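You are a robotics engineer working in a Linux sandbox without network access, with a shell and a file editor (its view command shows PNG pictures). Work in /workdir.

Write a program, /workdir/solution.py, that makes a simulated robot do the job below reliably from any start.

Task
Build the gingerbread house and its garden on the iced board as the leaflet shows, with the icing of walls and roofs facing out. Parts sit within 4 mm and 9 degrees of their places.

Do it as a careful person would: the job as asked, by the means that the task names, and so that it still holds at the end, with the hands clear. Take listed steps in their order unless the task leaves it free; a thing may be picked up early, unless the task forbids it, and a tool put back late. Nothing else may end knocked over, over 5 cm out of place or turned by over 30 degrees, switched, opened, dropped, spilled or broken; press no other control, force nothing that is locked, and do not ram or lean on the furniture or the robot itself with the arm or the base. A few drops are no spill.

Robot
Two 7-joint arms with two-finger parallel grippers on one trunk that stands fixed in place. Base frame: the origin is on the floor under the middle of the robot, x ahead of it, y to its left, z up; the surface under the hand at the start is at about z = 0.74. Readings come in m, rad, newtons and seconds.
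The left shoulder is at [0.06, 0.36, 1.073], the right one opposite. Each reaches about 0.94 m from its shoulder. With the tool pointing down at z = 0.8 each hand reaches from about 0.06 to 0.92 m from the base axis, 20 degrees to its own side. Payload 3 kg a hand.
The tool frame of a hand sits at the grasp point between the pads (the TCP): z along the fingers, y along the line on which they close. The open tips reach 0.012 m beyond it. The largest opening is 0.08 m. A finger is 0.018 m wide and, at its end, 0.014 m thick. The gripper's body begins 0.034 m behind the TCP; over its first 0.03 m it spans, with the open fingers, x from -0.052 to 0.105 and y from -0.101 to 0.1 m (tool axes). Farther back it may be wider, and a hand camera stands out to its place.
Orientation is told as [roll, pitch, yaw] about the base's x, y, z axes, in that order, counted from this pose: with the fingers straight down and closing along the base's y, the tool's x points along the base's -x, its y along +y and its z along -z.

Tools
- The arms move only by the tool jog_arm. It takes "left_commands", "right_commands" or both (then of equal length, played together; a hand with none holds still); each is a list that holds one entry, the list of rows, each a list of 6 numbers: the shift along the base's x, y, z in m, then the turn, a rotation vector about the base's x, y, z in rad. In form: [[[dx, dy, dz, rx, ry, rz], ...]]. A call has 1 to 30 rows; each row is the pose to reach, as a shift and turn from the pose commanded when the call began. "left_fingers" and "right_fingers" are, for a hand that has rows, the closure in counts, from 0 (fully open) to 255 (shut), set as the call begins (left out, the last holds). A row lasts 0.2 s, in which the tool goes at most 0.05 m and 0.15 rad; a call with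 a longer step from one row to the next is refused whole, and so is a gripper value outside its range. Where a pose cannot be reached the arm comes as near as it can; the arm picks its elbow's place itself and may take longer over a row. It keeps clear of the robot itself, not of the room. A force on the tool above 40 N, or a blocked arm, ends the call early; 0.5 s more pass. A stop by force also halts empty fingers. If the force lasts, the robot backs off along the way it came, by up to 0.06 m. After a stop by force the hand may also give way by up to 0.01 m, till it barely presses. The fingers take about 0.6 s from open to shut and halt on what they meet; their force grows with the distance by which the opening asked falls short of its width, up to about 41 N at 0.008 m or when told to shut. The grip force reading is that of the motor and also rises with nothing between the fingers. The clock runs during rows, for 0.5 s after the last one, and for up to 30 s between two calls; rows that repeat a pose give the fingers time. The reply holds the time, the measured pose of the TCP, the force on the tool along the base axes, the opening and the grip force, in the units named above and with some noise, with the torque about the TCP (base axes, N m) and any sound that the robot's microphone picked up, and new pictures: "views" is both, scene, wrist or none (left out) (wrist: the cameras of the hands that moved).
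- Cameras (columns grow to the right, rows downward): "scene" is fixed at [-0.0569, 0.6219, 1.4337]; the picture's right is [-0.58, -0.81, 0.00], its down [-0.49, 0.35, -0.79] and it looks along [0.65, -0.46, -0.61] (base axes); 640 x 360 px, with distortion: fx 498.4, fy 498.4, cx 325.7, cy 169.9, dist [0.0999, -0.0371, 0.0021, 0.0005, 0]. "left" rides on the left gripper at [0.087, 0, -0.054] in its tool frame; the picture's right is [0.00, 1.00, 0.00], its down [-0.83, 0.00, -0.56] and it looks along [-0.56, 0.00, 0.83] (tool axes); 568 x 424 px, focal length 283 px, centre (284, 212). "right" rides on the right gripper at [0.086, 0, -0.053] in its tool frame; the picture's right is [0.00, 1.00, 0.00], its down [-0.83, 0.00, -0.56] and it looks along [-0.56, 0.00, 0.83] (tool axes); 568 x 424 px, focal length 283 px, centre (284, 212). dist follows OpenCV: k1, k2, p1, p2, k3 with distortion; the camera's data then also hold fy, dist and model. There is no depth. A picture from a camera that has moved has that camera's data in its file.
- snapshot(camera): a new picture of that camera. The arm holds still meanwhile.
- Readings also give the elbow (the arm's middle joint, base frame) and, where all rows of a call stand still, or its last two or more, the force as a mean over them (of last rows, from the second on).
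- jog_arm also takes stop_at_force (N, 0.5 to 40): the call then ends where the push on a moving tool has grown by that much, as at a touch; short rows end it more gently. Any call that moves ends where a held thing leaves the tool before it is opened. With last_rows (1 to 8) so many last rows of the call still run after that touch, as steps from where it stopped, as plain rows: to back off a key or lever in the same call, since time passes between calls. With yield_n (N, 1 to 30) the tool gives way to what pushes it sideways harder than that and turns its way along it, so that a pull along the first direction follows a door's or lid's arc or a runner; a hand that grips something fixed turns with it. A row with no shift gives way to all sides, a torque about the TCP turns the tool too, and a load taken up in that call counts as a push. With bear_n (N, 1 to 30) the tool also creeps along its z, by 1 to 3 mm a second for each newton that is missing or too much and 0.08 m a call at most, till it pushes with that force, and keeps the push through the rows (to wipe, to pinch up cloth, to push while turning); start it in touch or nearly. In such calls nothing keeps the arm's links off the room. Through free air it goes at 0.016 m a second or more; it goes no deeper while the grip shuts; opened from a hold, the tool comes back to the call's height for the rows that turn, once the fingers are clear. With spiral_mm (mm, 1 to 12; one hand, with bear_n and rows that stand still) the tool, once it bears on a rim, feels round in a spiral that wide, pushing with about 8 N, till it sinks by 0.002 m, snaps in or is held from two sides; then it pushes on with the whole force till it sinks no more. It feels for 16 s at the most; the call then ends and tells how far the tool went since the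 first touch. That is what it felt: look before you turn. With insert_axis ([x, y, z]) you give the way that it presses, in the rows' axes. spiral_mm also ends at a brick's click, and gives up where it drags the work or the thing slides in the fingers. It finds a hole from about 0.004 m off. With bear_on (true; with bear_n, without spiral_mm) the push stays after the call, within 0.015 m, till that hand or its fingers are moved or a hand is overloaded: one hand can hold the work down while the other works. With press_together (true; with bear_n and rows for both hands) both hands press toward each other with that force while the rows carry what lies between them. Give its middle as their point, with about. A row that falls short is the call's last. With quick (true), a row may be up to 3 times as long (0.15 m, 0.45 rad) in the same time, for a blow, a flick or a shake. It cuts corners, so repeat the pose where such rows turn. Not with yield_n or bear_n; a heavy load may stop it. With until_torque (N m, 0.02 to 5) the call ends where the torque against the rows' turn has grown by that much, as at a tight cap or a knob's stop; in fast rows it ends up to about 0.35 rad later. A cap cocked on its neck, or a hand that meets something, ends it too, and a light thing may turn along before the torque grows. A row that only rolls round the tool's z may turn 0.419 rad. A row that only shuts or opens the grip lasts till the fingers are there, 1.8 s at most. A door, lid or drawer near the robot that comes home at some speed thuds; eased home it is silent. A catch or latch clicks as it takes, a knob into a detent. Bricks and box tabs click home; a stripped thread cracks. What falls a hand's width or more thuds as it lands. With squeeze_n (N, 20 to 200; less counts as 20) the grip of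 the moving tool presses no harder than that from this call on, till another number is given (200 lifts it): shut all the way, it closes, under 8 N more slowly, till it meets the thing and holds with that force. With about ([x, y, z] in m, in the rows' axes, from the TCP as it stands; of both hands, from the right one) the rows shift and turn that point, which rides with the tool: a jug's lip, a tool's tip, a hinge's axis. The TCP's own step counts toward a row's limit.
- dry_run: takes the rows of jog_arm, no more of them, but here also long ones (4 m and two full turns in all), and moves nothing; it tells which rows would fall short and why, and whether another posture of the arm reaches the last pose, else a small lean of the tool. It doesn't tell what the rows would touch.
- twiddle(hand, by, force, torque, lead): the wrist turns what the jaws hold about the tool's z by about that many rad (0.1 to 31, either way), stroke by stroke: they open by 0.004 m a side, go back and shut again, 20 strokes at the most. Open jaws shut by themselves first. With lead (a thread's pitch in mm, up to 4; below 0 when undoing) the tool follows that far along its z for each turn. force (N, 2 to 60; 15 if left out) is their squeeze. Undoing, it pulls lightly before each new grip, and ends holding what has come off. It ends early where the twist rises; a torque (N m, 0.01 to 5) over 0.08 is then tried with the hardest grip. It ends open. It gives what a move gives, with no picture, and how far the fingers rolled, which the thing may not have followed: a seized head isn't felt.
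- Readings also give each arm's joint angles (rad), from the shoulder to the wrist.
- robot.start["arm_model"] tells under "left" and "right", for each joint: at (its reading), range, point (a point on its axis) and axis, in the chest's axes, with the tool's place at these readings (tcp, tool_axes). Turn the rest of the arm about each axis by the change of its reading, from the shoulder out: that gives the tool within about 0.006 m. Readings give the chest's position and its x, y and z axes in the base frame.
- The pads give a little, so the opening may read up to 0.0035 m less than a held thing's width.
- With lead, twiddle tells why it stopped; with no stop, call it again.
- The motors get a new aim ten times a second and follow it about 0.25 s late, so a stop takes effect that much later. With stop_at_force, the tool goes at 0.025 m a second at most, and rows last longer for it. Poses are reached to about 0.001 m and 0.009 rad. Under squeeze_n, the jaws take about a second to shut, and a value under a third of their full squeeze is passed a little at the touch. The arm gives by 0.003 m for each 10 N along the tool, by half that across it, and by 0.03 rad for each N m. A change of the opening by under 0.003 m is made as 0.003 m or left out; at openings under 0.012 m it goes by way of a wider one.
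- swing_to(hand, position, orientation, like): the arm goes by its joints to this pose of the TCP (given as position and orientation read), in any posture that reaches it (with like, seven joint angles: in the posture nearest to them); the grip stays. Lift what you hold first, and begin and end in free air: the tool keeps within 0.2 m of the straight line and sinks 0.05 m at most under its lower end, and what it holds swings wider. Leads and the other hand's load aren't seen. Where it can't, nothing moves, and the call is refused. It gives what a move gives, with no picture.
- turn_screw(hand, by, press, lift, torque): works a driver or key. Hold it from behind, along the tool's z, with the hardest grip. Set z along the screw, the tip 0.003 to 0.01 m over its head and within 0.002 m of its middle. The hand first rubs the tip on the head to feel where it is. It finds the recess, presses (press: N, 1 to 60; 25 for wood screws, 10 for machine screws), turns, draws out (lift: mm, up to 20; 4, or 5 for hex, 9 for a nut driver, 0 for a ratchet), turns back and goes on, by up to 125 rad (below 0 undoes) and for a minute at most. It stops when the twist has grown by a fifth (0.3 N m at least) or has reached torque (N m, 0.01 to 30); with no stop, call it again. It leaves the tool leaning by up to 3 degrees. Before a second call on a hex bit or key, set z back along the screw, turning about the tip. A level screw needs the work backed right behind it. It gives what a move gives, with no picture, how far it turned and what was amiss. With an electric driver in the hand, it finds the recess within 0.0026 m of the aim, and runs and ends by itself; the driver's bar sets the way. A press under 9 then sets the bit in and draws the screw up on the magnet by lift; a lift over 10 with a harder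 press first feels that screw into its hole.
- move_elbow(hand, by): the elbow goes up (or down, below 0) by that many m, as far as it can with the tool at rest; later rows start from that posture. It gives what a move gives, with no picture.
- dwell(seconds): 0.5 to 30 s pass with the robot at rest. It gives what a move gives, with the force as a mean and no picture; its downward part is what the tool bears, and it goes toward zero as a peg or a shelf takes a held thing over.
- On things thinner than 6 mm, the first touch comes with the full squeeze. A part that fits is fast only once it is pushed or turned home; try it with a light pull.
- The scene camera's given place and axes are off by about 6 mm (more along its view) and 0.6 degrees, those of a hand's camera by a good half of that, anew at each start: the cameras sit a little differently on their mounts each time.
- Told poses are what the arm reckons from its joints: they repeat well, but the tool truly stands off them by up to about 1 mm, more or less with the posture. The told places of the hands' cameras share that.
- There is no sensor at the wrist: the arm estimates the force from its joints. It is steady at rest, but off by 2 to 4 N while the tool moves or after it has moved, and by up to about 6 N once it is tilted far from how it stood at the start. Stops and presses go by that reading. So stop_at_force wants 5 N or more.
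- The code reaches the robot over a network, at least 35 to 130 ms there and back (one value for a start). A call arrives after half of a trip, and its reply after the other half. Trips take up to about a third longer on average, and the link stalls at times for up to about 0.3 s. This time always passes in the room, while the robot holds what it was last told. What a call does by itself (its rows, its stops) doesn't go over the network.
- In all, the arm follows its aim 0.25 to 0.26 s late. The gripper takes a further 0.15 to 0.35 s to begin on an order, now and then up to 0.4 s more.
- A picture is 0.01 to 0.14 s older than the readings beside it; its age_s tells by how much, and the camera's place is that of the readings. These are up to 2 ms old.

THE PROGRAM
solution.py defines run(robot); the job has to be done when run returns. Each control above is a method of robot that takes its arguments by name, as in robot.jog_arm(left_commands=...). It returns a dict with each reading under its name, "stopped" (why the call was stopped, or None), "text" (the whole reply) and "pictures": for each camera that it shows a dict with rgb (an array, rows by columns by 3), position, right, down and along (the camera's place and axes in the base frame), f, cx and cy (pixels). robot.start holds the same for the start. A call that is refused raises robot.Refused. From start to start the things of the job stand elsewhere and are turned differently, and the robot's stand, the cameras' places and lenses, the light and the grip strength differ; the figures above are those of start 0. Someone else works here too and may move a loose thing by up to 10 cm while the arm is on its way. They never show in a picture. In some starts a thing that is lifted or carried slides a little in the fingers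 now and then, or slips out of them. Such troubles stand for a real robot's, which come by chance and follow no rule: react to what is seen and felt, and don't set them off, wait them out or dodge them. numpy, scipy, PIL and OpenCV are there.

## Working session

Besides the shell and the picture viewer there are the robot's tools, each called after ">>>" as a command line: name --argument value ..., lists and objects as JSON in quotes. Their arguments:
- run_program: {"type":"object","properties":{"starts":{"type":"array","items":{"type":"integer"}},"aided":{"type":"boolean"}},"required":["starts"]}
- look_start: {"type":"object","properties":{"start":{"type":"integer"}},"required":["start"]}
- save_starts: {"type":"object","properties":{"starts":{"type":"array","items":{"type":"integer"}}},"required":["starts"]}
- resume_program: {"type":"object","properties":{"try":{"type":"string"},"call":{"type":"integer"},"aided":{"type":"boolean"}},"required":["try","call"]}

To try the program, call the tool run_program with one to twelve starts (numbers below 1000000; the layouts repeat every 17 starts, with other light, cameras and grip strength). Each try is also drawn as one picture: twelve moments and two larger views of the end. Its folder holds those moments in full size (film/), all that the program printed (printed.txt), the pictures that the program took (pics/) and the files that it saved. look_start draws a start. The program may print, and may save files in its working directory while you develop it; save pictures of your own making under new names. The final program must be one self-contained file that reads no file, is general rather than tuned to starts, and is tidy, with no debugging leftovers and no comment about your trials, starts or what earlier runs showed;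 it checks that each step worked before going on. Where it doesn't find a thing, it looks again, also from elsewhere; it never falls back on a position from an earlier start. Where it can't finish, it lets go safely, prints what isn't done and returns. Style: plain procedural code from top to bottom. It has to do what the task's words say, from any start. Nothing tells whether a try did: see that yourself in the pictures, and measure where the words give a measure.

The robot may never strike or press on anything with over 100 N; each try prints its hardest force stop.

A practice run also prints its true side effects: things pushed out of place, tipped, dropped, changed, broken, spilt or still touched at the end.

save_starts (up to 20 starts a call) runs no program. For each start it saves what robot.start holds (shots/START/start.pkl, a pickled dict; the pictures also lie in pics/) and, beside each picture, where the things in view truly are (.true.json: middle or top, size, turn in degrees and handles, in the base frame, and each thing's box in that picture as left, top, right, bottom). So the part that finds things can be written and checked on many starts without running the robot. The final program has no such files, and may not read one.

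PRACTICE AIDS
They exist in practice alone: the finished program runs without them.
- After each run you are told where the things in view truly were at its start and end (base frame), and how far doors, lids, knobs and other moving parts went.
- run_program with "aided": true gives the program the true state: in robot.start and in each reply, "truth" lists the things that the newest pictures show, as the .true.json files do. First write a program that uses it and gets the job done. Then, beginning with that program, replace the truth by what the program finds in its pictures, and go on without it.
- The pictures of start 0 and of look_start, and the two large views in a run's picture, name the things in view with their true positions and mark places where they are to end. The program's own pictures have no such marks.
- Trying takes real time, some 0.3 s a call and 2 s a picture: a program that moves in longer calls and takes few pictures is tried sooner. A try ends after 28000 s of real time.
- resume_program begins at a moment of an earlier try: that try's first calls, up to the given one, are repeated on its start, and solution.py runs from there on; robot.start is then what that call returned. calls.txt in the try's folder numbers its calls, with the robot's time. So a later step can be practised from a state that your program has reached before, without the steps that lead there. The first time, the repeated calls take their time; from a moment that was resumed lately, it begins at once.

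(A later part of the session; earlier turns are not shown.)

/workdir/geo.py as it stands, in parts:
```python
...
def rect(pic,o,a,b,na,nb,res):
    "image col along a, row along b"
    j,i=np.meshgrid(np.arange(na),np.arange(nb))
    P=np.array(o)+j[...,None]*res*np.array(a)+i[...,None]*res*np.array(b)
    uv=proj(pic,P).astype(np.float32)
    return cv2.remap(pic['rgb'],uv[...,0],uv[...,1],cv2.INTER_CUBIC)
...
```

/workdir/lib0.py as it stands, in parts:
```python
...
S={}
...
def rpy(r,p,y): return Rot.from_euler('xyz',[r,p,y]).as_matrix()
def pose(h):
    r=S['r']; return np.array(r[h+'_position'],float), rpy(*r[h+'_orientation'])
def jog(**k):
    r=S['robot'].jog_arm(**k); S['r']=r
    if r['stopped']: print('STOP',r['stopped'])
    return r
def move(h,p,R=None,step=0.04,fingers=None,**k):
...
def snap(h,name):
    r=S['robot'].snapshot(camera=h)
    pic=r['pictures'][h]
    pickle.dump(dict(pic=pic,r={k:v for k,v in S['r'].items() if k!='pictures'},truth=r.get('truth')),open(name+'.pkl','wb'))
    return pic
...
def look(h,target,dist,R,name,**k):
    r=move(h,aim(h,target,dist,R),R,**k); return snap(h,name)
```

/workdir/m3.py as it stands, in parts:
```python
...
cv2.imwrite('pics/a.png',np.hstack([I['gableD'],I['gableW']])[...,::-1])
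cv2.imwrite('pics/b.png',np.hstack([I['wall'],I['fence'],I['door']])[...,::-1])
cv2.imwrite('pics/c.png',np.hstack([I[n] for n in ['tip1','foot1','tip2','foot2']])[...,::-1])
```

```bash
cd /workdir
cat lib0.py > solution.py; cat >> solution.py <<'E'
def run(robot):
    S['robot']=robot; S['r']=robot.start
    H=np.pi/2
    c=np.array([0.62,0.05,0.762])
    move('right',[0.45,-0.4,1.05])
    for h,sg in (('left',1),('right',-1)):
        for i,(yaw,pitch,d) in enumerate([(0,0.1,0.27),(0,0.3,0.17),(-0.8,0,0.2),(-H,0,0.25),(-H,0.2,0.17),(-2.2,0,0.2),(-0.8,-0.35,0.25),(0.7,0,0.22),(0,-0.3,0.22)]):
            look(h,c,d,rpy(0,pitch,sg*yaw),f'c{h}{i}')
        move(h,[0.45,sg*0.4,1.05],rpy(0,0,0))
    h='left'
    look(h,[0.68,0.35,0.75],0.3,rpy(0,0.3,0),'rackL')
    look(h,[0.68,0.35,0.75],0.22,rpy(0,-0.2,-H),'rackL2')
    look(h,[0.578,0.496,0.76],0.14,rpy(0,-0.3,0.646),'ch0')
    look(h,[0.578,0.496,0.76],0.14,rpy(0,-0.3,0.646-H),'ch1')
    look(h,[0.506,0.313,0.75],0.14,rpy(0,-0.3,0.14),'roof0')
    move(h,[0.55,0.35,0.95],rpy(0,0,0))
    look('right',[0.68,-0.27,0.75],0.3,rpy(0,0.3,0),'rackR')
    move('right',[0.45,-0.3,1.05],rpy(0,0,0))
    Rr=rpy(0,-0.975,H)
    def insp(name,x,y,z,R,op,yaws,drop):
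        move(h,[x,y,0.92],R,fingers=op)
        move(h,[x,y,z+0.01],R,step=0.02); move(h,[x,y,z],R,step=0.004)
        r=jog(left_commands=[[[0]*6]*5],left_fingers=255,squeeze_n=20); print(name,r['left_position'],r['left_opening'])
        move(h,[x,y,0.97],R)
        move(h,[0.5,0.1,0.97],rpy(0,0,0)); snap(h,name+'_own')
        look('right',[0.5,0.1,0.96],0.17,Rr,name+'_a')
        if yaws:
            move(h,[0.5,0.1,0.97],rpy(0,0,-H)); snap('right',name+'_b')
        move('right',pose('right')[0]+[0,-0.1,0])
        move(h,[drop,0.63,0.97],rpy(0,0,-H));move(h,[drop,0.63,z+0.002],rpy(0,0,-H),step=0.02)
        jog(left_commands=[[[0]*6]*3],left_fingers=op)
        move(h,[drop,0.63,0.95])
    insp('chim',0.578,0.496,0.776,rpy(0,0,0.646-H),80,1,0.55)
    insp('gd',0.755,0.295,0.838,rpy(0,0,-H),175,0,0.7)
    insp('wall',0.68,0.295,0.813,rpy(0,0,-H),175,0,0.62)
    insp('ridge',0.61,0.295,0.777,rpy(0,0,-H),175,0,0.48)
    insp('gum',0.62,0.439,0.764,rpy(0,0,0),130,1,0.42)
    # settling
    for P,R in (([0.66,0.08,0.85],rpy(0,0,0)),([0.78,0.15,0.85],rpy(0,-0.2,-H))):
        P=np.array(P)
        move(h,P+[0,0,0.1],R)
        for k in range(5):
            move(h,P,R,step=0.02); p,Q=pose(h); print(np.round((p-P)*1000,1),np.round(Rot.from_matrix(Q@R.T).as_rotvec()*1000,1))
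        for k in range(3):
            r=jog(left_commands=[[[0,0,-0.004*j,0,0,0] for j in (1,2,3)]],stop_at_force=6); p,Q=pose(h); print(' down',np.round((p-P)*1000,1),np.round(Rot.from_matrix(Q@R.T).as_rotvec()*1000,1),r['t'])
E
```

```text
(no output)
```

>>> run_program --starts '[59]'

```text
start 59: the program ran to its end; ended at 230 s after 145 calls; force stops 0; side effects: none; picture: runs/009_start59/film.png
truly, at the start (base frame, m): gingerbread side wall middle [0.68, 0.295, 0.781], turned -90.0 degrees; gingerbread side wall middle [0.68, -0.195, 0.781], turned -90.0 degrees; gingerbread door gable middle [0.755, 0.295, 0.796], turned -90.0 degrees; gingerbread window gable middle [0.755, -0.195, 0.796], turned -90.0 degrees; gingerbread roof middle [0.506, 0.313, 0.75], turned 98.0 degrees; gingerbread roof middle [0.517, -0.238, 0.75], turned 16.0 degrees; gingerbread ridge middle [0.61, 0.295, 0.763], turned -90.0 degrees; gingerbread chimney middle [0.578, 0.496, 0.76], turned 37.0 degrees; gingerbread door middle [0.54, -0.36, 0.769], turned -90.0 degrees; tall fir foot middle [0.68, 0.435, 0.788], turned -90.0 degrees; tall fir tip middle [0.755, 0.435, 0.79], turned -90.0 degrees; short fir foot middle [0.68, -0.335, 0.776], turned -90.0 degrees; short fir tip middle [0.755, -0.335, 0.777], turned -90.0 degrees; gingerbread fence middle [0.61, -0.17, 0.764], turned -90.0 degrees; gingerbread fence middle [0.61, -0.28, 0.764], turned -90.0 degrees; gumdrop middle [0.62, 0.439, 0.752], turned 90.0 degrees
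truly, at the end (base frame, m): gingerbread side wall middle [0.62, 0.625, 0.777], turned -90.0 degrees; gingerbread side wall middle [0.68, -0.195, 0.781], turned -90.0 degrees; gingerbread door gable middle [0.751, 0.626, 0.743], turned -90.0 degrees; gingerbread window gable middle [0.755, -0.195, 0.796], turned -90.0 degrees; gingerbread roof middle [0.506, 0.313, 0.75], turned 98.0 degrees; gingerbread roof middle [0.517, -0.238, 0.75], turned 16.0 degrees; gingerbread ridge middle [0.48, 0.627, 0.759], turned -90.0 degrees; gingerbread chimney middle [0.55, 0.627, 0.76], turned 0.0 degrees; gingerbread door middle [0.54, -0.36, 0.769], turned -90.0 degrees; tall fir foot middle [0.68, 0.435, 0.788], turned -90.0 degrees; tall fir tip middle [0.755, 0.435, 0.79], turned -90.0 degrees; short fir foot middle [0.68, -0.335, 0.776], turned -90.0 degrees; short fir tip middle [0.755, -0.335, 0.777], turned -90.0 degrees; gingerbread fence middle [0.61, -0.17, 0.764], turned -90.0 degrees; gingerbread fence middle [0.61, -0.28, 0.764], turned -90.0 degrees; gumdrop middle [0.42, 0.632, 0.752], turned 0.0 degrees
chim [0.578, 0.4964, 0.7766] 0.0257
gd [0.755, 0.2951, 0.8376] 0.0063
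wall [0.6804, 0.2951, 0.8121] 0.0065
ridge [0.6107, 0.295, 0.7777] 0.0053
gum [0.6202, 0.4386, 0.7636] 0.0152
[-0.6  0.3 -0.2] [ 0.  2. -4.]
[ 0.1 -0.3  0.3] [-0.  2.  5.]
[0.4 0.6 0.2] [-3. -3. -0.]
[-0.1 -0.6  0.2] [-3. -3. -2.]
[-0.1 -0.2 -0.6] [ 1.  3. -2.]
 down [  0.2   0.1 -12.5] [ 1.  3. -0.] 216.3
 down [  0.2   0.  -24.1] [ 1.  3. -0.] 217.5
 down [  0.3   0.4 -35.8] [ 1.  3. -2.] 218.7
[ 1.1 -0.4 -0.2] [6.  0.  3.8]
[0.  0.6 0. ] [ 1.   4.9 -4.2]
[-0.2  0.5  0. ] [-4.  -1.9 -4.8]
[ 0.5 -0.2  0.1] [-5.  -2.   4.2]
[-0.5  0.  -0.3] [8.  0.  3.8]
 down [ -0.6  -0.4 -12.2] [8.  0.  3.8] 227.9
 down [ -0.4  -0.1 -24.6] [8.  0.  3.8] 229.2
 down [ -0.7   0.1 -36.2] [8.  0.  3.8] 230.4
```

```bash
cd /workdir; python3 -c "
from geo import *
def ld(n): return pickle.load(open(f'runs/009_start59/{n}.pkl','rb'))['pic']['rgb'][::-1,::-1,::-1]
B=[ld(n) for n in ['rackL','rackR','rackL2','ch0','chim_own','gum_own']]
def cr(n,x=284,y=212): return cv2.resize(ld(n)[y-70:y+71,x-71:x+71],None,fx=2,fy=2,interpolation=cv2.INTER_CUBIC)
row=np.hstack([cr('chim_a'),cr('chim_b'),cr('gum_a'),cr('gum_b'),cr('ch1'),cr('roof0')])
cv2.imwrite('pics/a.png',np.vstack([np.hstack(B[:3]),np.hstack(B[3:]),row]))
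"
cat > m4.py <<'E'
from geo import *
res=0.00015
def get(n,w,hh,off,top):
    d=pickle.load(open(f'runs/009_start59/{n}.pkl','rb'));p=d['pic']
    t=np.array(d['r']['left_position'])
    na=int(w/res);nb=int(hh/res)
    im=rect(p,t+[-w/2,-off,top],[1,0,0],[0,0,-1],na,nb,res)
    im=np.clip((im/255.)**0.6*290,0,255).astype(np.uint8)
    for v in range(-100,50,10):
        r=int((top-v/1000)/res);cv2.line(im,(0,r),(na,r),(0,0,255),1);cv2.putText(im,str(v),(0,r-2),0,0.4,(0,0,0))
    for u in range(-70,71,10):
        c=int((w/2+u/1000)/res);cv2.line(im,(c,0),(c,nb),(0,0,255),1);cv2.putText(im,str(u),(c+1,nb-4),0,0.4,(0,0,0))
    return im
cv2.imwrite('pics/b.png',np.hstack([get('ridge_a',0.135,0.06,0.003,0.015),get('chim_a',0.045,0.06,0.014,0.015),get('chim_b',0.045,0.06,0.012,0.015),get('gum_b',0.04,0.06,0.0,0.015)])[...,::-1])
E
python3 m4.py
```

```text
(no output)
```

View /workdir/pics/a.png

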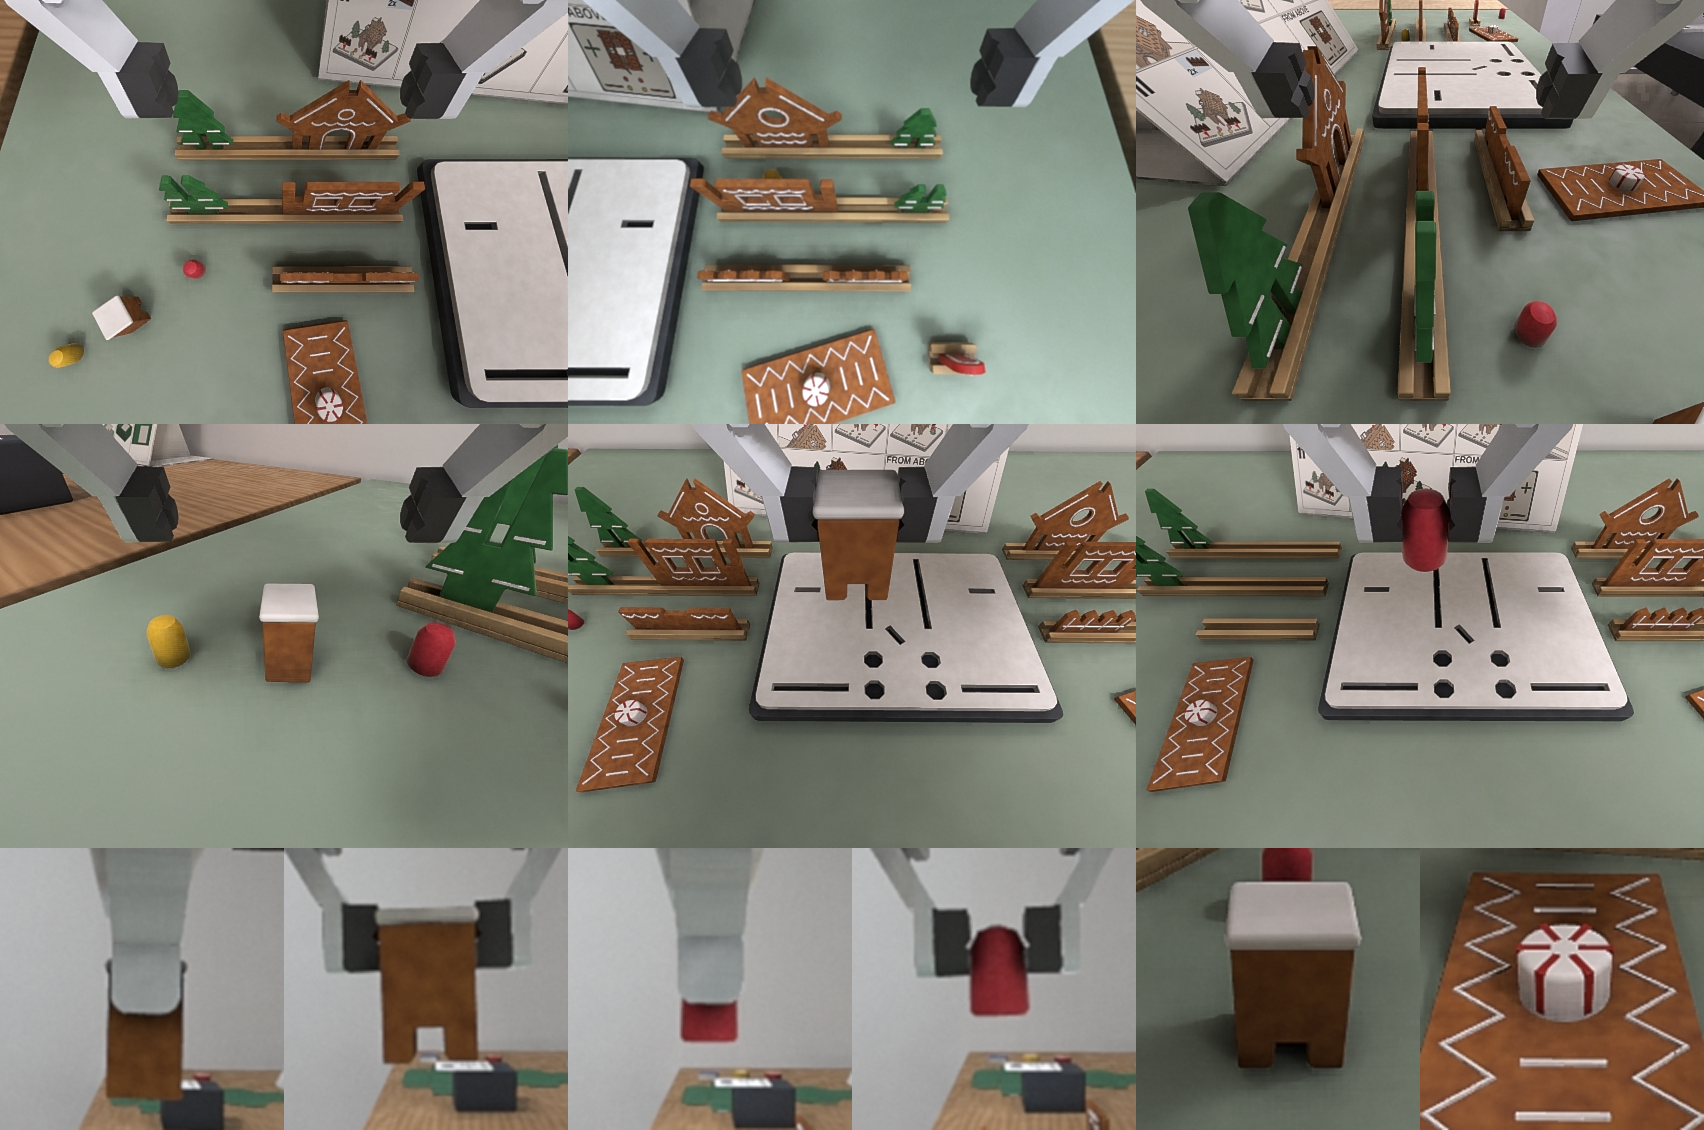

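View /workdir/pics/b.png

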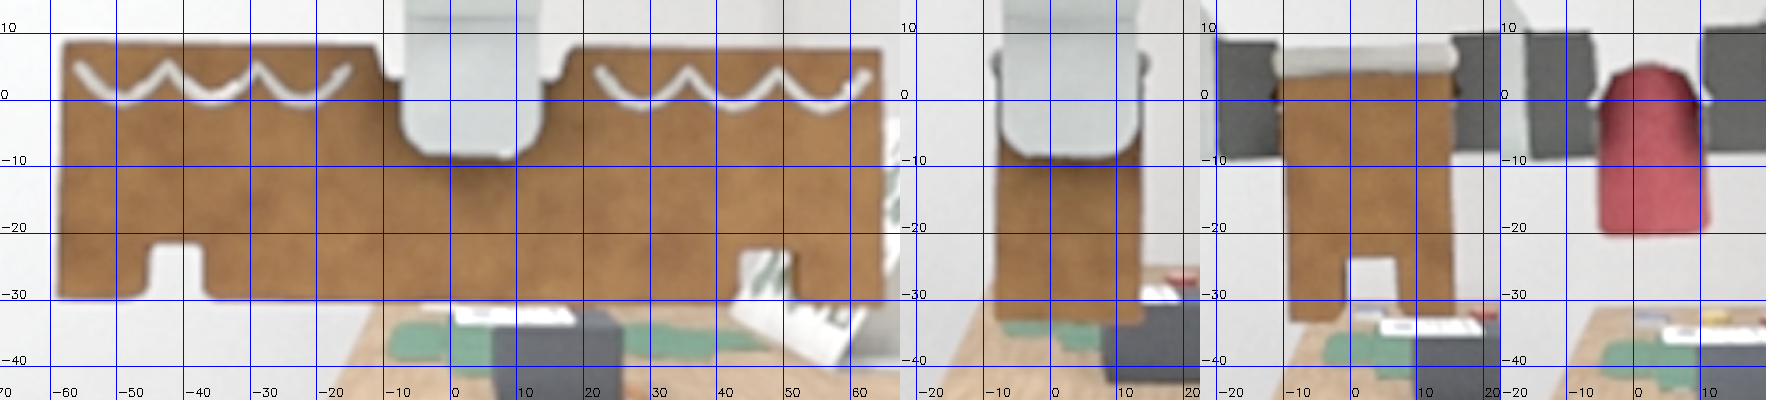

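```bash
cd /workdir; mkdir -p src
python3 -c "
from geo import *
B=pickle.load(open(f'runs/004_start0/b1.pkl','rb'))['pic']
im=rect(B,[0.612,0.075,0.762],[0,-1,0],[-1,0,0],500,450,0.0001)
B2=pickle.load(open(f'runs/004_start0/b0.pkl','rb'))['pic']
im2=rect(B2,[0.745,0.21,0.762],[0,-1,0],[-1,0,0],1100,850,0.0003)
o=np.zeros((850,1600,3),np.uint8);o[:450,:500]=im;o[:,500:]=im2
B3=pickle.load(open(f'runs/009_start59/rackL2.pkl','rb'))['pic']['rgb'][::-1,::-1]
o[450:,:500]=cv2.resize(B3[330:410,240:340],None,fx=5,fy=5,interpolation=cv2.INTER_NEAREST)
cv2.imwrite('pics/a.png',o[...,::-1])
"
```

```text
(no output)
```

View /workdir/pics/a.png

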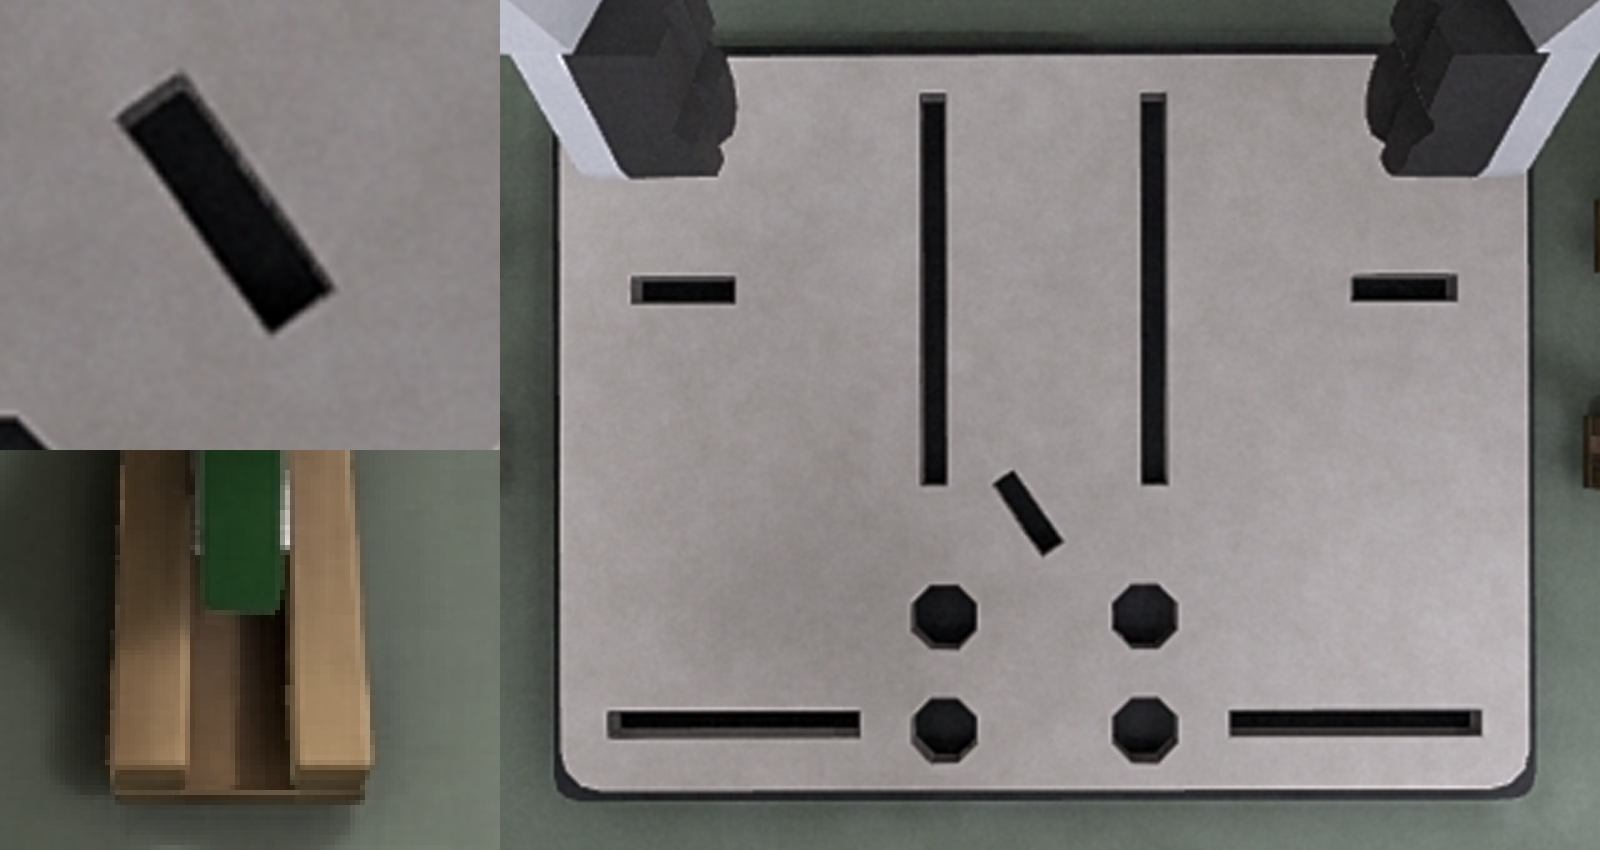

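```bash
cd /workdir; cat > src/a_geometry.py <<'E'
"""Builds the gingerbread house and its garden with two arms and their hand cameras.

The program keeps a model of the table top: every part is a set of prisms with a pose. Poses come from
fitting the parts' outlines to the pictures. Grips and paths are chosen in that model, for reach and
clearance, and every move of a part is checked in new pictures. A part that has fallen is looked for,
taken up as it lies and, where needed, passed from hand to hand.

Lengths are in metres, but the tables of shapes are in millimetres. A pose is a 4 x 4 matrix.
"""
import cv2
import numpy as np
from scipy.spatial.transform import Rotation

MM = 0.001
DEG = np.pi / 180
HANDS = ("left", "right")
OTHER = {"left": "right", "right": "left"}
SIDE = {"left": 1, "right": -1}
UP = np.array([0.0, 0.0, 1.0])


class Trouble(Exception):
    """A step did not go as planned."""


# ---------------------------------------------------------------------------------------------------
# Poses
# ---------------------------------------------------------------------------------------------------

def frame(rotation=None, position=(0, 0, 0)):
    pose = np.eye(4)
    if rotation is not None:
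        pose[:3, :3] = rotation
    pose[:3, 3] = position
    return pose


def shift(x=0.0, y=0.0, z=0.0):
    return frame(None, (x, y, z))


def turn(x=0.0, y=0.0, z=0.0):
    """The pose that turns by this rotation vector."""
    return frame(Rotation.from_rotvec([x, y, z]).as_matrix())


def inverse(pose):
    out = np.zeros_like(pose)
    out[..., :3, :3] = np.swapaxes(pose[..., :3, :3], -1, -2)
    out[..., :3, 3] = -np.einsum("...ji,...j->...i", pose[..., :3, :3], pose[..., :3, 3])
    out[..., 3, 3] = 1
    return out


def carry(pose, points):
    """Points given in the frame of the pose, in the frame that the pose is given in."""
    return points @ pose[:3, :3].T + pose[:3, 3]


def unit(vectors):
    return vectors / np.maximum(np.linalg.norm(vectors, axis=-1, keepdims=True), 1e-12)


def rotation_vector(pose):
    return Rotation.from_matrix(pose[..., :3, :3]).as_rotvec()


def from_twist(twist):
    return frame(Rotation.from_rotvec(twist[3:]).as_matrix(), twist[:3])


def to_twist(pose):
    return np.r_[pose[:3, 3], rotation_vector(pose)]


def gap_between(a, b):
    """Distance and angle between two poses."""
    return np.linalg.norm(a[:3, 3] - b[:3, 3]), np.linalg.norm(rotation_vector(inverse(a) @ b))


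# ---------------------------------------------------------------------------------------------------
# Solids and shapes
# ---------------------------------------------------------------------------------------------------

GRID = 0.25 * MM
LYING = turn(x=90 * DEG)          # places a prism so that its y runs upward


def rectangle(x0, x1, z0, z1):
    return [(x0, z0), (x1, z0), (x1, z1), (x0, z1)]


def polygon(radius, corners, x=0.0, z=0.0):
    angles = (np.arange(corners) + 0.5) * 2 * np.pi / corners
    return list(zip(x + radius * np.cos(angles), z + radius * np.sin(angles)))


def mirrored(half):
    """A whole outline from its right half."""
    return half + [(-x, z) for x, z in half[::-1] if x != 0]


def prism(rings, y0, y1, colour=None, place=np.eye(4), taper=1.0):
    """An outline in x and z (further rings are holes), drawn out from y0 to y1, where it is scaled by taper."""
    rings = [np.array(ring, float) * MM for ring in rings]
    for i, ring in enumerate(rings):
        following = np.roll(ring, -1, 0)
        if (np.sum(ring[:, 0] * following[:, 1] - ring[:, 1] * following[:, 0]) > 0) != (i == 0):
            rings[i] = ring[::-1]
    low, high = rings[0].min(0), rings[0].max(0)
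    cell = max(GRID, (high - low).max() / 1200)
    corner = low - 16 * cell
    size = np.ceil((high - low) / cell).astype(int) + 33
    filled = np.zeros(size[::-1], np.uint8)
    cv2.fillPoly(filled, [np.round((ring - corner) / cell * 16).astype(np.int32) for ring in rings], 1, shift=4)
    field = cv2.distanceTransform(1 - filled, cv2.DIST_L2, 5) - cv2.distanceTransform(filled, cv2.DIST_L2, 5)
    return dict(rings=rings, place=place, taper=taper, colour=colour, corner=corner, cell=cell,
                field=(field + filled) * cell,
                low=np.array([low[0], y0 * MM, low[1]]), high=np.array([high[0], y1 * MM, high[1]]))


def block(x0, x1, y0, y1, z0, z1, colour=None):
    return prism([rectangle(x0, x1, z0, z1)], y0, y1, colour)


def outline_distance(solid, points):
    """Signed distance of points in the prism's own frame from its outline, in x and z."""
    along = np.clip((points[..., 1] - solid["low"][1]) / (solid["high"][1] - solid["low"][1]), 0, 1)
    scale = 1 + (solid["taper"] - 1) * along
    cells = (points[..., ::2] / scale[..., None] - solid["corner"]) / solid["cell"]
    inside = np.clip(cells, 0, np.array(solid["field"].shape[::-1]) - 1)
    index = np.rint(inside).astype(int)
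    beyond = np.hypot(cells[..., 0] - inside[..., 0], cells[..., 1] - inside[..., 1]) * solid["cell"]
    return (solid["field"][index[..., 1], index[..., 0]] + beyond) * scale


def distance_from(shape, pose, points):
    """Signed distance of points from a shape at a pose."""
    nearest = np.full(points.shape[:-1], np.inf)
    for solid in shape["solids"]:
        local = carry(inverse(pose @ solid["place"]), points)
        flat = outline_distance(solid, local)
        deep = np.maximum(solid["low"][1] - local[..., 1], local[..., 1] - solid["high"][1])
        nearest = np.minimum(nearest, np.minimum(np.maximum(flat, deep), 0)
                             + np.hypot(np.maximum(flat, 0), np.maximum(deep, 0)))
    return nearest


def hides(shape, pose, eye, points, short=0.0):
    """Which points the shape hides from the eye. The last stretch of each ray, short long, is left out."""
    hidden = np.zeros(len(points), bool)
    for solid in shape["solids"]:
        to_local = inverse(pose @ solid["place"])
        start = carry(to_local, eye)
        rays = carry(to_local, points) - start
        rays[np.abs(rays) < 1e-9] = 1e-9
        a, b = (solid["low"] - start) / rays, (solid["high"] - start) / rays
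        enter = np.maximum(np.minimum(a, b).max(1), 0)
        leave = np.minimum(np.maximum(a, b).min(1), 1 - short / np.linalg.norm(rays, axis=1))
        through = np.flatnonzero((enter < leave) & ~hidden)
        if len(through):
            steps = enter[through, None] + (leave - enter)[through, None] * np.linspace(0.01, 0.99, 28)
            probes = start + rays[through, None] * steps[..., None]
            hidden[through] = (outline_distance(solid, probes) < -0.1 * MM).any(1)
    return hidden


def prism_edges(solid, spacing):
    """Points along a prism's edges, each with the edge's direction and the normals of its two faces."""
    rows = []
    axis = np.array([0.0, 1.0, 0.0])
    for ring in solid["rings"]:
        near = np.c_[ring[:, 0], np.full(len(ring), solid["low"][1]), ring[:, 1]]
        far = np.c_[ring[:, 0] * solid["taper"], np.full(len(ring), solid["high"][1]), ring[:, 1] * solid["taper"]]
        normals = unit(np.cross(far - near, np.roll(near, -1, 0) - near))
        for i in range(len(ring)):
            j = (i + 1) % len(ring)
            for a, b, other in ((near[i], near[j], -axis), (far[i], far[j], axis), (near[i], far[i], normals[i - 1])):
                count = max(1, round(np.linalg.norm(b - a) / spacing))
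                points = a + (b - a) * ((np.arange(count) + 0.5) / count)[:, None]
                rest = np.r_[unit(b - a), normals[i], other, np.linalg.norm(b - a) / count]
                rows.append(np.c_[points, np.tile(rest, (count, 1))])
    rows = np.vstack(rows)
    rotation = solid["place"][:3, :3].T
    return np.c_[carry(solid["place"], rows[:, :3]), rows[:, 3:6] @ rotation, rows[:, 6:9] @ rotation,
                 rows[:, 9:12] @ rotation, rows[:, 12]]


def prism_fill(solid, spacing, heights):
    """A grid of points inside a prism's outline, at these values of y."""
    xs, zs = [np.arange(solid["low"][k] + spacing / 2, solid["high"][k], spacing) for k in (0, 2)]
    grid = np.stack(np.meshgrid(xs, heights, zs), -1).reshape(-1, 3)
    return carry(solid["place"], grid[outline_distance(solid, grid) < -0.5 * MM])


def make_shape(solids, spacing=1.3 * MM, **extra):
    """A shape: its solids, points on their edges for fitting, and points on their skin for clearance."""
    edges = [prism_edges(solid, spacing) for solid in solids]
    colours = np.concatenate([[solid["colour"] or ""] * len(rows) for solid, rows in zip(solids, edges)])
    edges = np.vstack(edges)
    corners = [carry(solid["place"], np.c_[ring[:, 0] * scale, np.full(len(ring), y), ring[:, 1] * scale])
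               for solid in solids for ring in solid["rings"][:1]
               for y, scale in ((solid["low"][1], 1), (solid["high"][1], solid["taper"]))]
    skin = np.vstack(corners + [prism_edges(solid, 3.5 * spacing)[:, :3] for solid in solids]
                     + [prism_fill(solid, 6 * spacing, [solid["low"][1], solid["high"][1]]) for solid in solids])
    middle = (skin.min(0) + skin.max(0)) / 2
    return dict(solids=solids, edges=edges, edge_colours=colours, skin=skin, corners=np.vstack(corners),
                middle=middle, radius=np.linalg.norm(skin - middle, axis=1).max(), **extra)


E
cat > src/b_kit.py <<'E'
# ---------------------------------------------------------------------------------------------------
# The kit. A plate's frame lies in the middle of its lower edge: x along it, z up, the icing toward -y.
# The board's frame lies in the middle of its iced top: x toward the house, y toward the tall fir.
# ---------------------------------------------------------------------------------------------------

BOARD_HEIGHT = 22 * MM
SLOT_DEPTH = 8 * MM
HOUSE_X = 40
DOOR_SLOT = shift(-27.1 * MM, 5 * MM) @ turn(z=35 * DEG)


def board_shape():
    def ring(points):
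        return [(x, -y) for x, y in points]

    rounded = [(sx * (98 + 12 * np.cos(a)), sy * (133 + 12 * np.sin(a)))
               for sx, sy in ((1, 1), (-1, 1), (-1, -1), (1, -1))
               for a in np.linspace(0, np.pi / 2, 5)[::sx * sy]]
    door = carry(DOOR_SLOT, np.array([(x, y, 0) for x, y in rectangle(-13.5, 13.5, -4, 4)]) * MM)[:, :2] / MM
    holes = [ring(door)]
    for s in (1, -1):
        holes += [ring(rectangle(HOUSE_X - 59, HOUSE_X + 59, s * 29, s * 37)),
                  ring(rectangle(HOUSE_X - 4, HOUSE_X + 4, s * 92, s * 124)),
                  ring(rectangle(-94, -86, s * 55, s * 131)),
                  polygon(10.6, 8, -58, s * 30), polygon(10.6, 8, -92, s * 30)]
    return make_shape([prism([rounded] + holes, -8, 0, "white", LYING), block(-116, 116, -151, 151, -22, -8)], 2 * MM)


BOARD = board_shape()
E
cat > src/c_vision.py <<'E'
# ---------------------------------------------------------------------------------------------------
# Pictures
# ---------------------------------------------------------------------------------------------------

def project(view, points):
    local = carry(inverse(view["camera"]), points)
    return local[..., :2] / np.maximum(local[..., 2:], 5 * MM) * view["f"] + view["centre"]


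def rays_through(view, pixels):
    flat = (np.asarray(pixels, float) - view["centre"]) / view["f"]
    return np.concatenate([flat, np.ones_like(flat[..., :1])], -1) @ view["camera"][:3, :3].T


def in_picture(view, pixels, margin=0):
    height, width = view["image"].shape[:2]
    return ((pixels >= margin) & (pixels <= np.array([width, height]) - 1 - margin)).all(-1)


def sample(image, pixels):
    """The image at these pixels, an array with two leading axes."""
    return cv2.remap(image, np.ascontiguousarray(pixels, np.float32), None, cv2.INTER_LINEAR,
                     borderMode=cv2.BORDER_REPLICATE)


def step_up(values, low, high):
    return np.clip((values - low) / (high - low), 0, 1)


def colour_maps(image):
    """For each colour of the kit, how much each pixel of a white-balanced picture looks like it (0 to 1)."""
    smooth = cv2.GaussianBlur(image, (0, 0), 0.7)
    red, green, blue = [np.log(smooth[..., k] + 4) for k in range(3)]
    warm, yellow = red - green, green - blue
    maps = dict(
        white=step_up(-np.hypot(warm, yellow), -0.17, -0.09) * step_up(smooth[..., 1], 45, 75))
    return {name: values.astype(np.float32) for name, values in maps.items()}


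def visible_edges(shape, pose, view, blockers, creases=False):
    """The points of the shape's edges that stand out in the view, in the shape's frame."""
    eye = view["camera"][:3, 3]
    edges = shape["edges"]
    to_eye = carry(inverse(pose), eye) - edges[:, :3]
    facing = [np.sum(unit(to_eye) * edges[:, k:k + 3], 1) for k in (6, 9)]
    outline = (facing[0] > 0) != (facing[1] > 0)
    sharp = (np.minimum(*facing) > 0.12) & (np.sum(edges[:, 6:9] * edges[:, 9:12], 1) < 0.75)
    points = carry(pose, edges[:, :3])
    ahead = carry(inverse(view["camera"]), points)[:, 2] > 0.02
    keep = np.flatnonzero((outline | (sharp & creases)) & ahead & (shape["edge_colours"] != "")
                          & in_picture(view, project(view, points), 4))
    edges, outline = edges[keep], outline[keep]
    outward = unit(np.cross(edges[:, 3:6], to_eye[keep]))
    outward *= np.sign(np.sum(outward * (edges[:, 6:9] + edges[:, 9:12]), 1) + 1e-9)[:, None]
    pixel = np.linalg.norm(to_eye[keep], axis=1, keepdims=True) / view["f"]
    points = points[keep]
    outward = outward @ pose[:3, :3].T
    clear = ~hides(shape, pose, eye, points + 0.3 * MM * outward * outline[:, None], 0.8 * MM)
    if shape is not BOARD:
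        beyond = points + 1.5 * pixel * outward
        outline &= ~hides(shape, pose, eye, eye + 3 * (beyond - eye))
        clear &= outline | creases
    for other, other_pose in blockers:
        for side in (-2, 2):
            index = np.flatnonzero(clear)
            clear[index] = ~hides(other, other_pose, eye, (points + side * pixel * outward)[index], 2 * MM)
    return dict(rows=edges[clear], outline=outline[clear], colours=shape["edge_colours"][keep][clear])


def match_edges(edges, pose, view, reach):
    """Looks across each edge point for the edge in the picture, up to reach pixels away.

    Gives the points, how their pixel moves across the edge per metre, the pixels still to go and weights."""
    rows = edges["rows"]
    points = carry(pose, rows[:, :3])
    if not len(rows):
        return points, points, np.zeros(0), np.zeros(0)
    pixels = project(view, points)
    along = project(view, carry(pose, rows[:, :3] + rows[:, 3:6] * rows[:, 12:])) - pixels
    length = np.linalg.norm(along, axis=1)
    along = unit(along)
    across = along[:, ::-1] * [1, -1]
    outward = project(view, carry(pose, rows[:, :3] + 0.2 * MM * (rows[:, 6:9] + rows[:, 9:12]))) - pixels
    across *= np.sign(np.sum(across * outward, 1) + 1e-9)[:, None]
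    offsets = np.arange(-reach - 2, reach + 2.01, 0.5)
    line = pixels[:, None] + across[:, None] * offsets[:, None]
    profile = sum(sample(view["image"], line + k * along[:, None]) for k in (-0.8, 0, 0.8)) / 3
    slope = np.linalg.norm(profile[:, 5:-3] - profile[:, 3:-5], axis=2)
    level = np.linalg.norm(profile[:, 4:-4], axis=2) + 40
    own = np.zeros(line.shape[:2], np.float32)
    for colour in set(edges["colours"]):
        own[edges["colours"] == colour] = sample(view["maps"][colour], line[edges["colours"] == colour])
    inside, outside = own[:, :-8], own[:, 8:]
    likely = np.where(edges["outline"][:, None], (0.05 + inside) * (1.15 - outside), 0.5 * inside * outside)
    peak = (slope[:, 1:-1] >= slope[:, :-2]) & (slope[:, 1:-1] > slope[:, 2:])
    score = (np.minimum(slope / level, 0.2) * likely * np.exp(-(offsets[4:-4] / reach) ** 2))[:, 1:-1] * peak
    best = score.argmax(1) + 1
    index = np.arange(len(rows))
    before, at, after = [slope[index, best + k] for k in (-1, 0, 1)]
    found = offsets[4:-4][best] + 0.25 * np.clip((before - after) / np.minimum(before - 2 * at + after, -1e-6), -1, 1)
    strength = step_up(at / level[index, best], 0.02, 0.08) * np.minimum(likely[index, best] * 1.5, 1)
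    weights = strength * peak[index, best - 1] * np.minimum(length / 2, 1)
    local = carry(inverse(view["camera"]), points)
    gradient = np.c_[across, -np.sum(across * local[:, :2], 1) / local[:, 2]] * view["f"] / local[:, 2:]
    return points, gradient @ view["camera"][:3, :3].T, found, weights


def motion_effect(points, gradient, about):
    """How the pixels move across their edges for a small shift and turn given in the frame about."""
    return np.c_[gradient @ about[:3, :3], np.cross(points - about[:3, 3], gradient) @ about[:3, :3]]


def robust_solve(effect, misses, weights, offset, spread, width):
    """The step that best removes the misses (pixels) while offset + step stays within its spread."""
    step = np.zeros(len(offset))
    for _ in range(4):
        trust = weights / (1 + ((misses - effect @ step) / width) ** 2) ** 2
        normal = effect.T @ (effect * trust[:, None]) + np.diag(spread ** -2.0)
        step = np.linalg.solve(normal, effect.T @ (trust * misses) - offset / spread ** 2)
    return step, normal


E
cat > t_cal.py <<'E'
exec(open('src/a_geometry.py').read()+open('src/b_kit.py').read()+open('src/c_vision.py').read())
import pickle,time
def mk(pic,bal=np.ones(3)):
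    im=pic['rgb'].astype(np.float32)*bal.astype(np.float32)
    R=np.c_[pic['right'],pic['down'],pic['along']];R=Rotation.from_matrix(R).as_matrix()
    return dict(image=im,told=frame(R,pic['position']),camera=frame(R,pic['position']),f=pic['f'],centre=np.array([pic['cx'],pic['cy']]),maps=colour_maps(im))
V=[]
for h in HANDS:
    for i in range(9):
        d=pickle.load(open(f'runs/009_start59/c{h}{i}.pkl','rb'));v=mk(d['pic']);v['h']=h
        c=project(v,np.array([[0.6,0.05+0.07,0.762],[0.6,-0.02,0.762],[0.66,0.05,0.762]])); w=np.median(sample(v['image'],c[None])[0],0); print(h,i,w.round(),(w/w[1]).round(2))
        v.update(mk(d['pic'],w[1]/w));V.append(v)
B=shift(0.62,0.05,0.762);M={h:np.eye(4) for h in HANDS};D=[np.eye(4) for v in V]
for it,reach in enumerate([12,12,8,5,3,2.5,2.5,2.5,2.5]):
    J=[];r=[];w=[];info=[]
    for k,v in enumerate(V):
        v['camera']=v['told']@D[k]@M[v['h']]
        e=visible_edges(BOARD,B,v,[],True); m=np.abs(e['rows'][:,2])<1e-6; e={a:b[m] for a,b in e.items()}; e['outline'][:]=True
        P,g,f,ww=match_edges(e,B,v,reach)
        j=np.zeros((len(P),18+6*len(V)));j[:,:6]=motion_effect(P,g,B);o=6+6*HANDS.index(v['h']);j[:,o:o+6]=-motion_effect(P,g,v['camera']);j[:,18+6*k:24+6*k]=j[:,o:o+6]
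        J.append(j);r.append(f);w.append(ww);info.append((e['rows'],f,ww,g,project(v,P)))
    off=np.r_[np.zeros(6),to_twist(M['left']),to_twist(M['right']),np.concatenate([to_twist(d) for d in D])]
    sp=np.r_[[.05]*3,[.01]*3,([.006]*3+[.01]*3)*2,([.0005]*3+[.001]*3)*len(V)]
    s,N=robust_solve(np.vstack(J),np.concatenate(r),np.concatenate(w),off,sp,reach/4)
    B=B@from_twist(s[:6]);M['left']=M['left']@from_twist(s[6:12]);M['right']=M['right']@from_twist(s[12:18])
    D=[d@from_twist(s[18+6*k:24+6*k]) for k,d in enumerate(D)]
    rr=np.concatenate(r);ww=np.concatenate(w)>0.3;print(reach,np.median(np.abs(rr[ww])).round(3),rr[ww].mean().round(3),ww.mean().round(2))
np.set_printoptions(suppress=True,linewidth=150)
print((to_twist(B)*1000).round(1),[(to_twist(M[h])*1000).round(1) for h in HANDS]); print(np.sqrt(np.diag(np.linalg.inv(N)))[:18].round(5)*1000)
for d in D: print((to_twist(d)*1000).round(1))
rows=np.vstack([i[0] for i in info]);f=np.concatenate([i[1] for i in info]);w=np.concatenate([i[2] for i in info]);g=np.vstack([i[3] for i in info]);px=np.vstack([i[4] for i in info])
n=rows[:,6:9];mm=f/np.sum(g*n,1)*1000
key=np.c_[n[:,:2].round(1),(np.sum(n*rows[:,:3],1)*1000).round(0)]
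for k in np.unique(key,axis=0):
    m=(key==k).all(1)&(w>0.3)
    if m.sum()>45: print(k,np.median(mm[m]).round(2),end=' | ')
E
python3 t_cal.py
```

```text
left 0 [163. 153. 148.] [1.07 1.   0.96]
left 1 [162. 152. 148.] [1.06 1.   0.97]
left 2 [159. 150. 144.] [1.06 1.   0.96]
left 3 [173. 163. 160.] [1.06 1.   0.98]
left 4 [156. 147. 142.] [1.06 1.   0.97]
left 5 [186. 175. 171.] [1.06 1.   0.97]
left 6 [169. 159. 153.] [1.06 1.   0.96]
left 7 [167. 156. 151.] [1.07 1.   0.97]
left 8 [162. 152. 146.] [1.07 1.   0.96]
right 0 [218. 219. 219.] [1. 1. 1.]
right 1 [192. 192. 192.] [1. 1. 1.]
right 2 [210. 210. 209.] [1. 1. 1.]
right 3 [209. 209. 209.] [1. 1. 1.]
right 4 [206. 205. 206.] [1.   1.   1.01]
right 5 [227. 227. 228.] [1. 1. 1.]
right 6 [181. 181. 179.] [1.   1.   0.99]
right 7 [210. 210. 210.] [1. 1. 1.]
right 8 [223. 223. 224.] [1. 1. 1.]
12 3.567 2.256 0.91
12 0.303 0.767 0.94
8 0.233 0.614 0.93
5 0.177 0.327 0.88
3 0.137 0.144 0.85
2.5 0.126 0.1 0.84
2.5 0.123 0.099 0.84
2.5 0.122 0.099 0.84
2.5 0.123 0.099 0.84
[619.6  48.8 761.2  -0.2   0.3  -3.2] [array([ 2.1, -1.8,  3.9, -1.4,  1.2, -0.6]), array([ 1.1, -4.9,  6.4, -3.7,  2.4,  1.3])]
[0.16 0.16 0.61 0.38 0.4  1.31 0.26 0.39 0.53 0.5  0.85 1.14 0.26 0.39 0.53 0.5  0.86 1.14]
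[ 0.2  0.   0.2 -0.5  0.5 -0.1]
[0.2 0.5 0.3 0.6 0.6 0.6]
[ 0.1 -0.1  0.1  0.1 -0.2  0.3]
[-0.1 -0.2 -0.1  0.5 -0.4 -0.7]
[-0.2 -0.2 -0.1  0.2  0.2 -0.3]
[-0.3 -0.1 -0.1 -0.4 -0.8  0.8]
[ 0.1 -0.3 -0.2  0.   0.5 -1.1]
[-0.   0.1  0.2 -0.  -0.1  0.4]
[ 0.1  0.2 -0.3 -0.5 -0.4  0.2]
[ 0.  -0.2 -0.3 -1.1 -0.1 -0. ]
[-0.2 -0.1  0.1  0.3  0.1 -0. ]
[ 0.2 -0.1 -0.1  0.4 -0.6 -0.3]
[ 0.3 -0.  -0.   0.3  0.5 -0.7]
[ 0.3 -0.2 -0.4 -0.  -0.1  0.1]
[ 0.8 -0.1 -0.1  0.   0.4 -0.5]
[-1.2  0.4  0.7  0.6 -0.1  0.5]
[-0.1  0.2  0.1  0.   0.1  0.7]
[-0.2  0.  -0.1 -0.6 -0.3  0.1]
[ -1.   0. -99.] 0.04 | [ -1.   0. -44.] -0.03 | [-1. -0. 48.] 0.04 | [-1.  0. 82.] 0.04 | [-1.  0. 86.] 0.06 | [ -1.   0. 110.] 0.02 | [-0.7 -0.7 10. ] 0.07 | [-0.7 -0.7 34. ] 0.02 | [-0.7 -0.7 52. ] 0.1 | [-0.7  0.7 34. ] 0.04 | [-0.7  0.7 52. ] 0.06 | [-0.7  0.7 76. ] 0.05 | [-0.6  0.8 16. ] -0.03 | [  0.  -1. -40.] 0.0 | [  0.  -1. -37.] 0.03 | [ 0. -1. 20.] 0.02 | [ 0. -1. 29.] 0.12 | [ 0. -1. 55.] 0.2 | [  0.  -1. 145.] -0.01 | [  0.   1. -40.] 0.09 | [  0.   1. -37.] 0.0 | [ 0.  1. 20.] 0.09 | [ 0.  1. 29.] 0.06 | [ 0.  1. 55.] 0.23 | [ 0.  1. 92.] 0.25 | [  0.   1. 145.] 0.01 | [  0.6  -0.8 -24. ] 0.13 | [  0.7  -0.7 -96. ] 0.03 | [  0.7  -0.7 -72. ] -0.0 | [  0.7  -0.7 -54. ] -0.01 | [  0.7  -0.7 -30. ] 0.12 | [  0.7   0.7 -96. ] 0.06 | [  0.7   0.7 -72. ] 0.12 | [  0.7   0.7 -54. ] 0.09 | [  0.7   0.7 -30. ] 0.03 | [  0.8   0.6 -33. ] 0.31 | [   1.    0. -102.] -0.1 | [  1.   0. -94.] -0.02 | [  1.   0. -68.] 0.07 | [  1.   0. -19.] 0.22 | [ 1.  0. 36.] 0.06 | [  1.   0. 110.] -0.0 | 
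```

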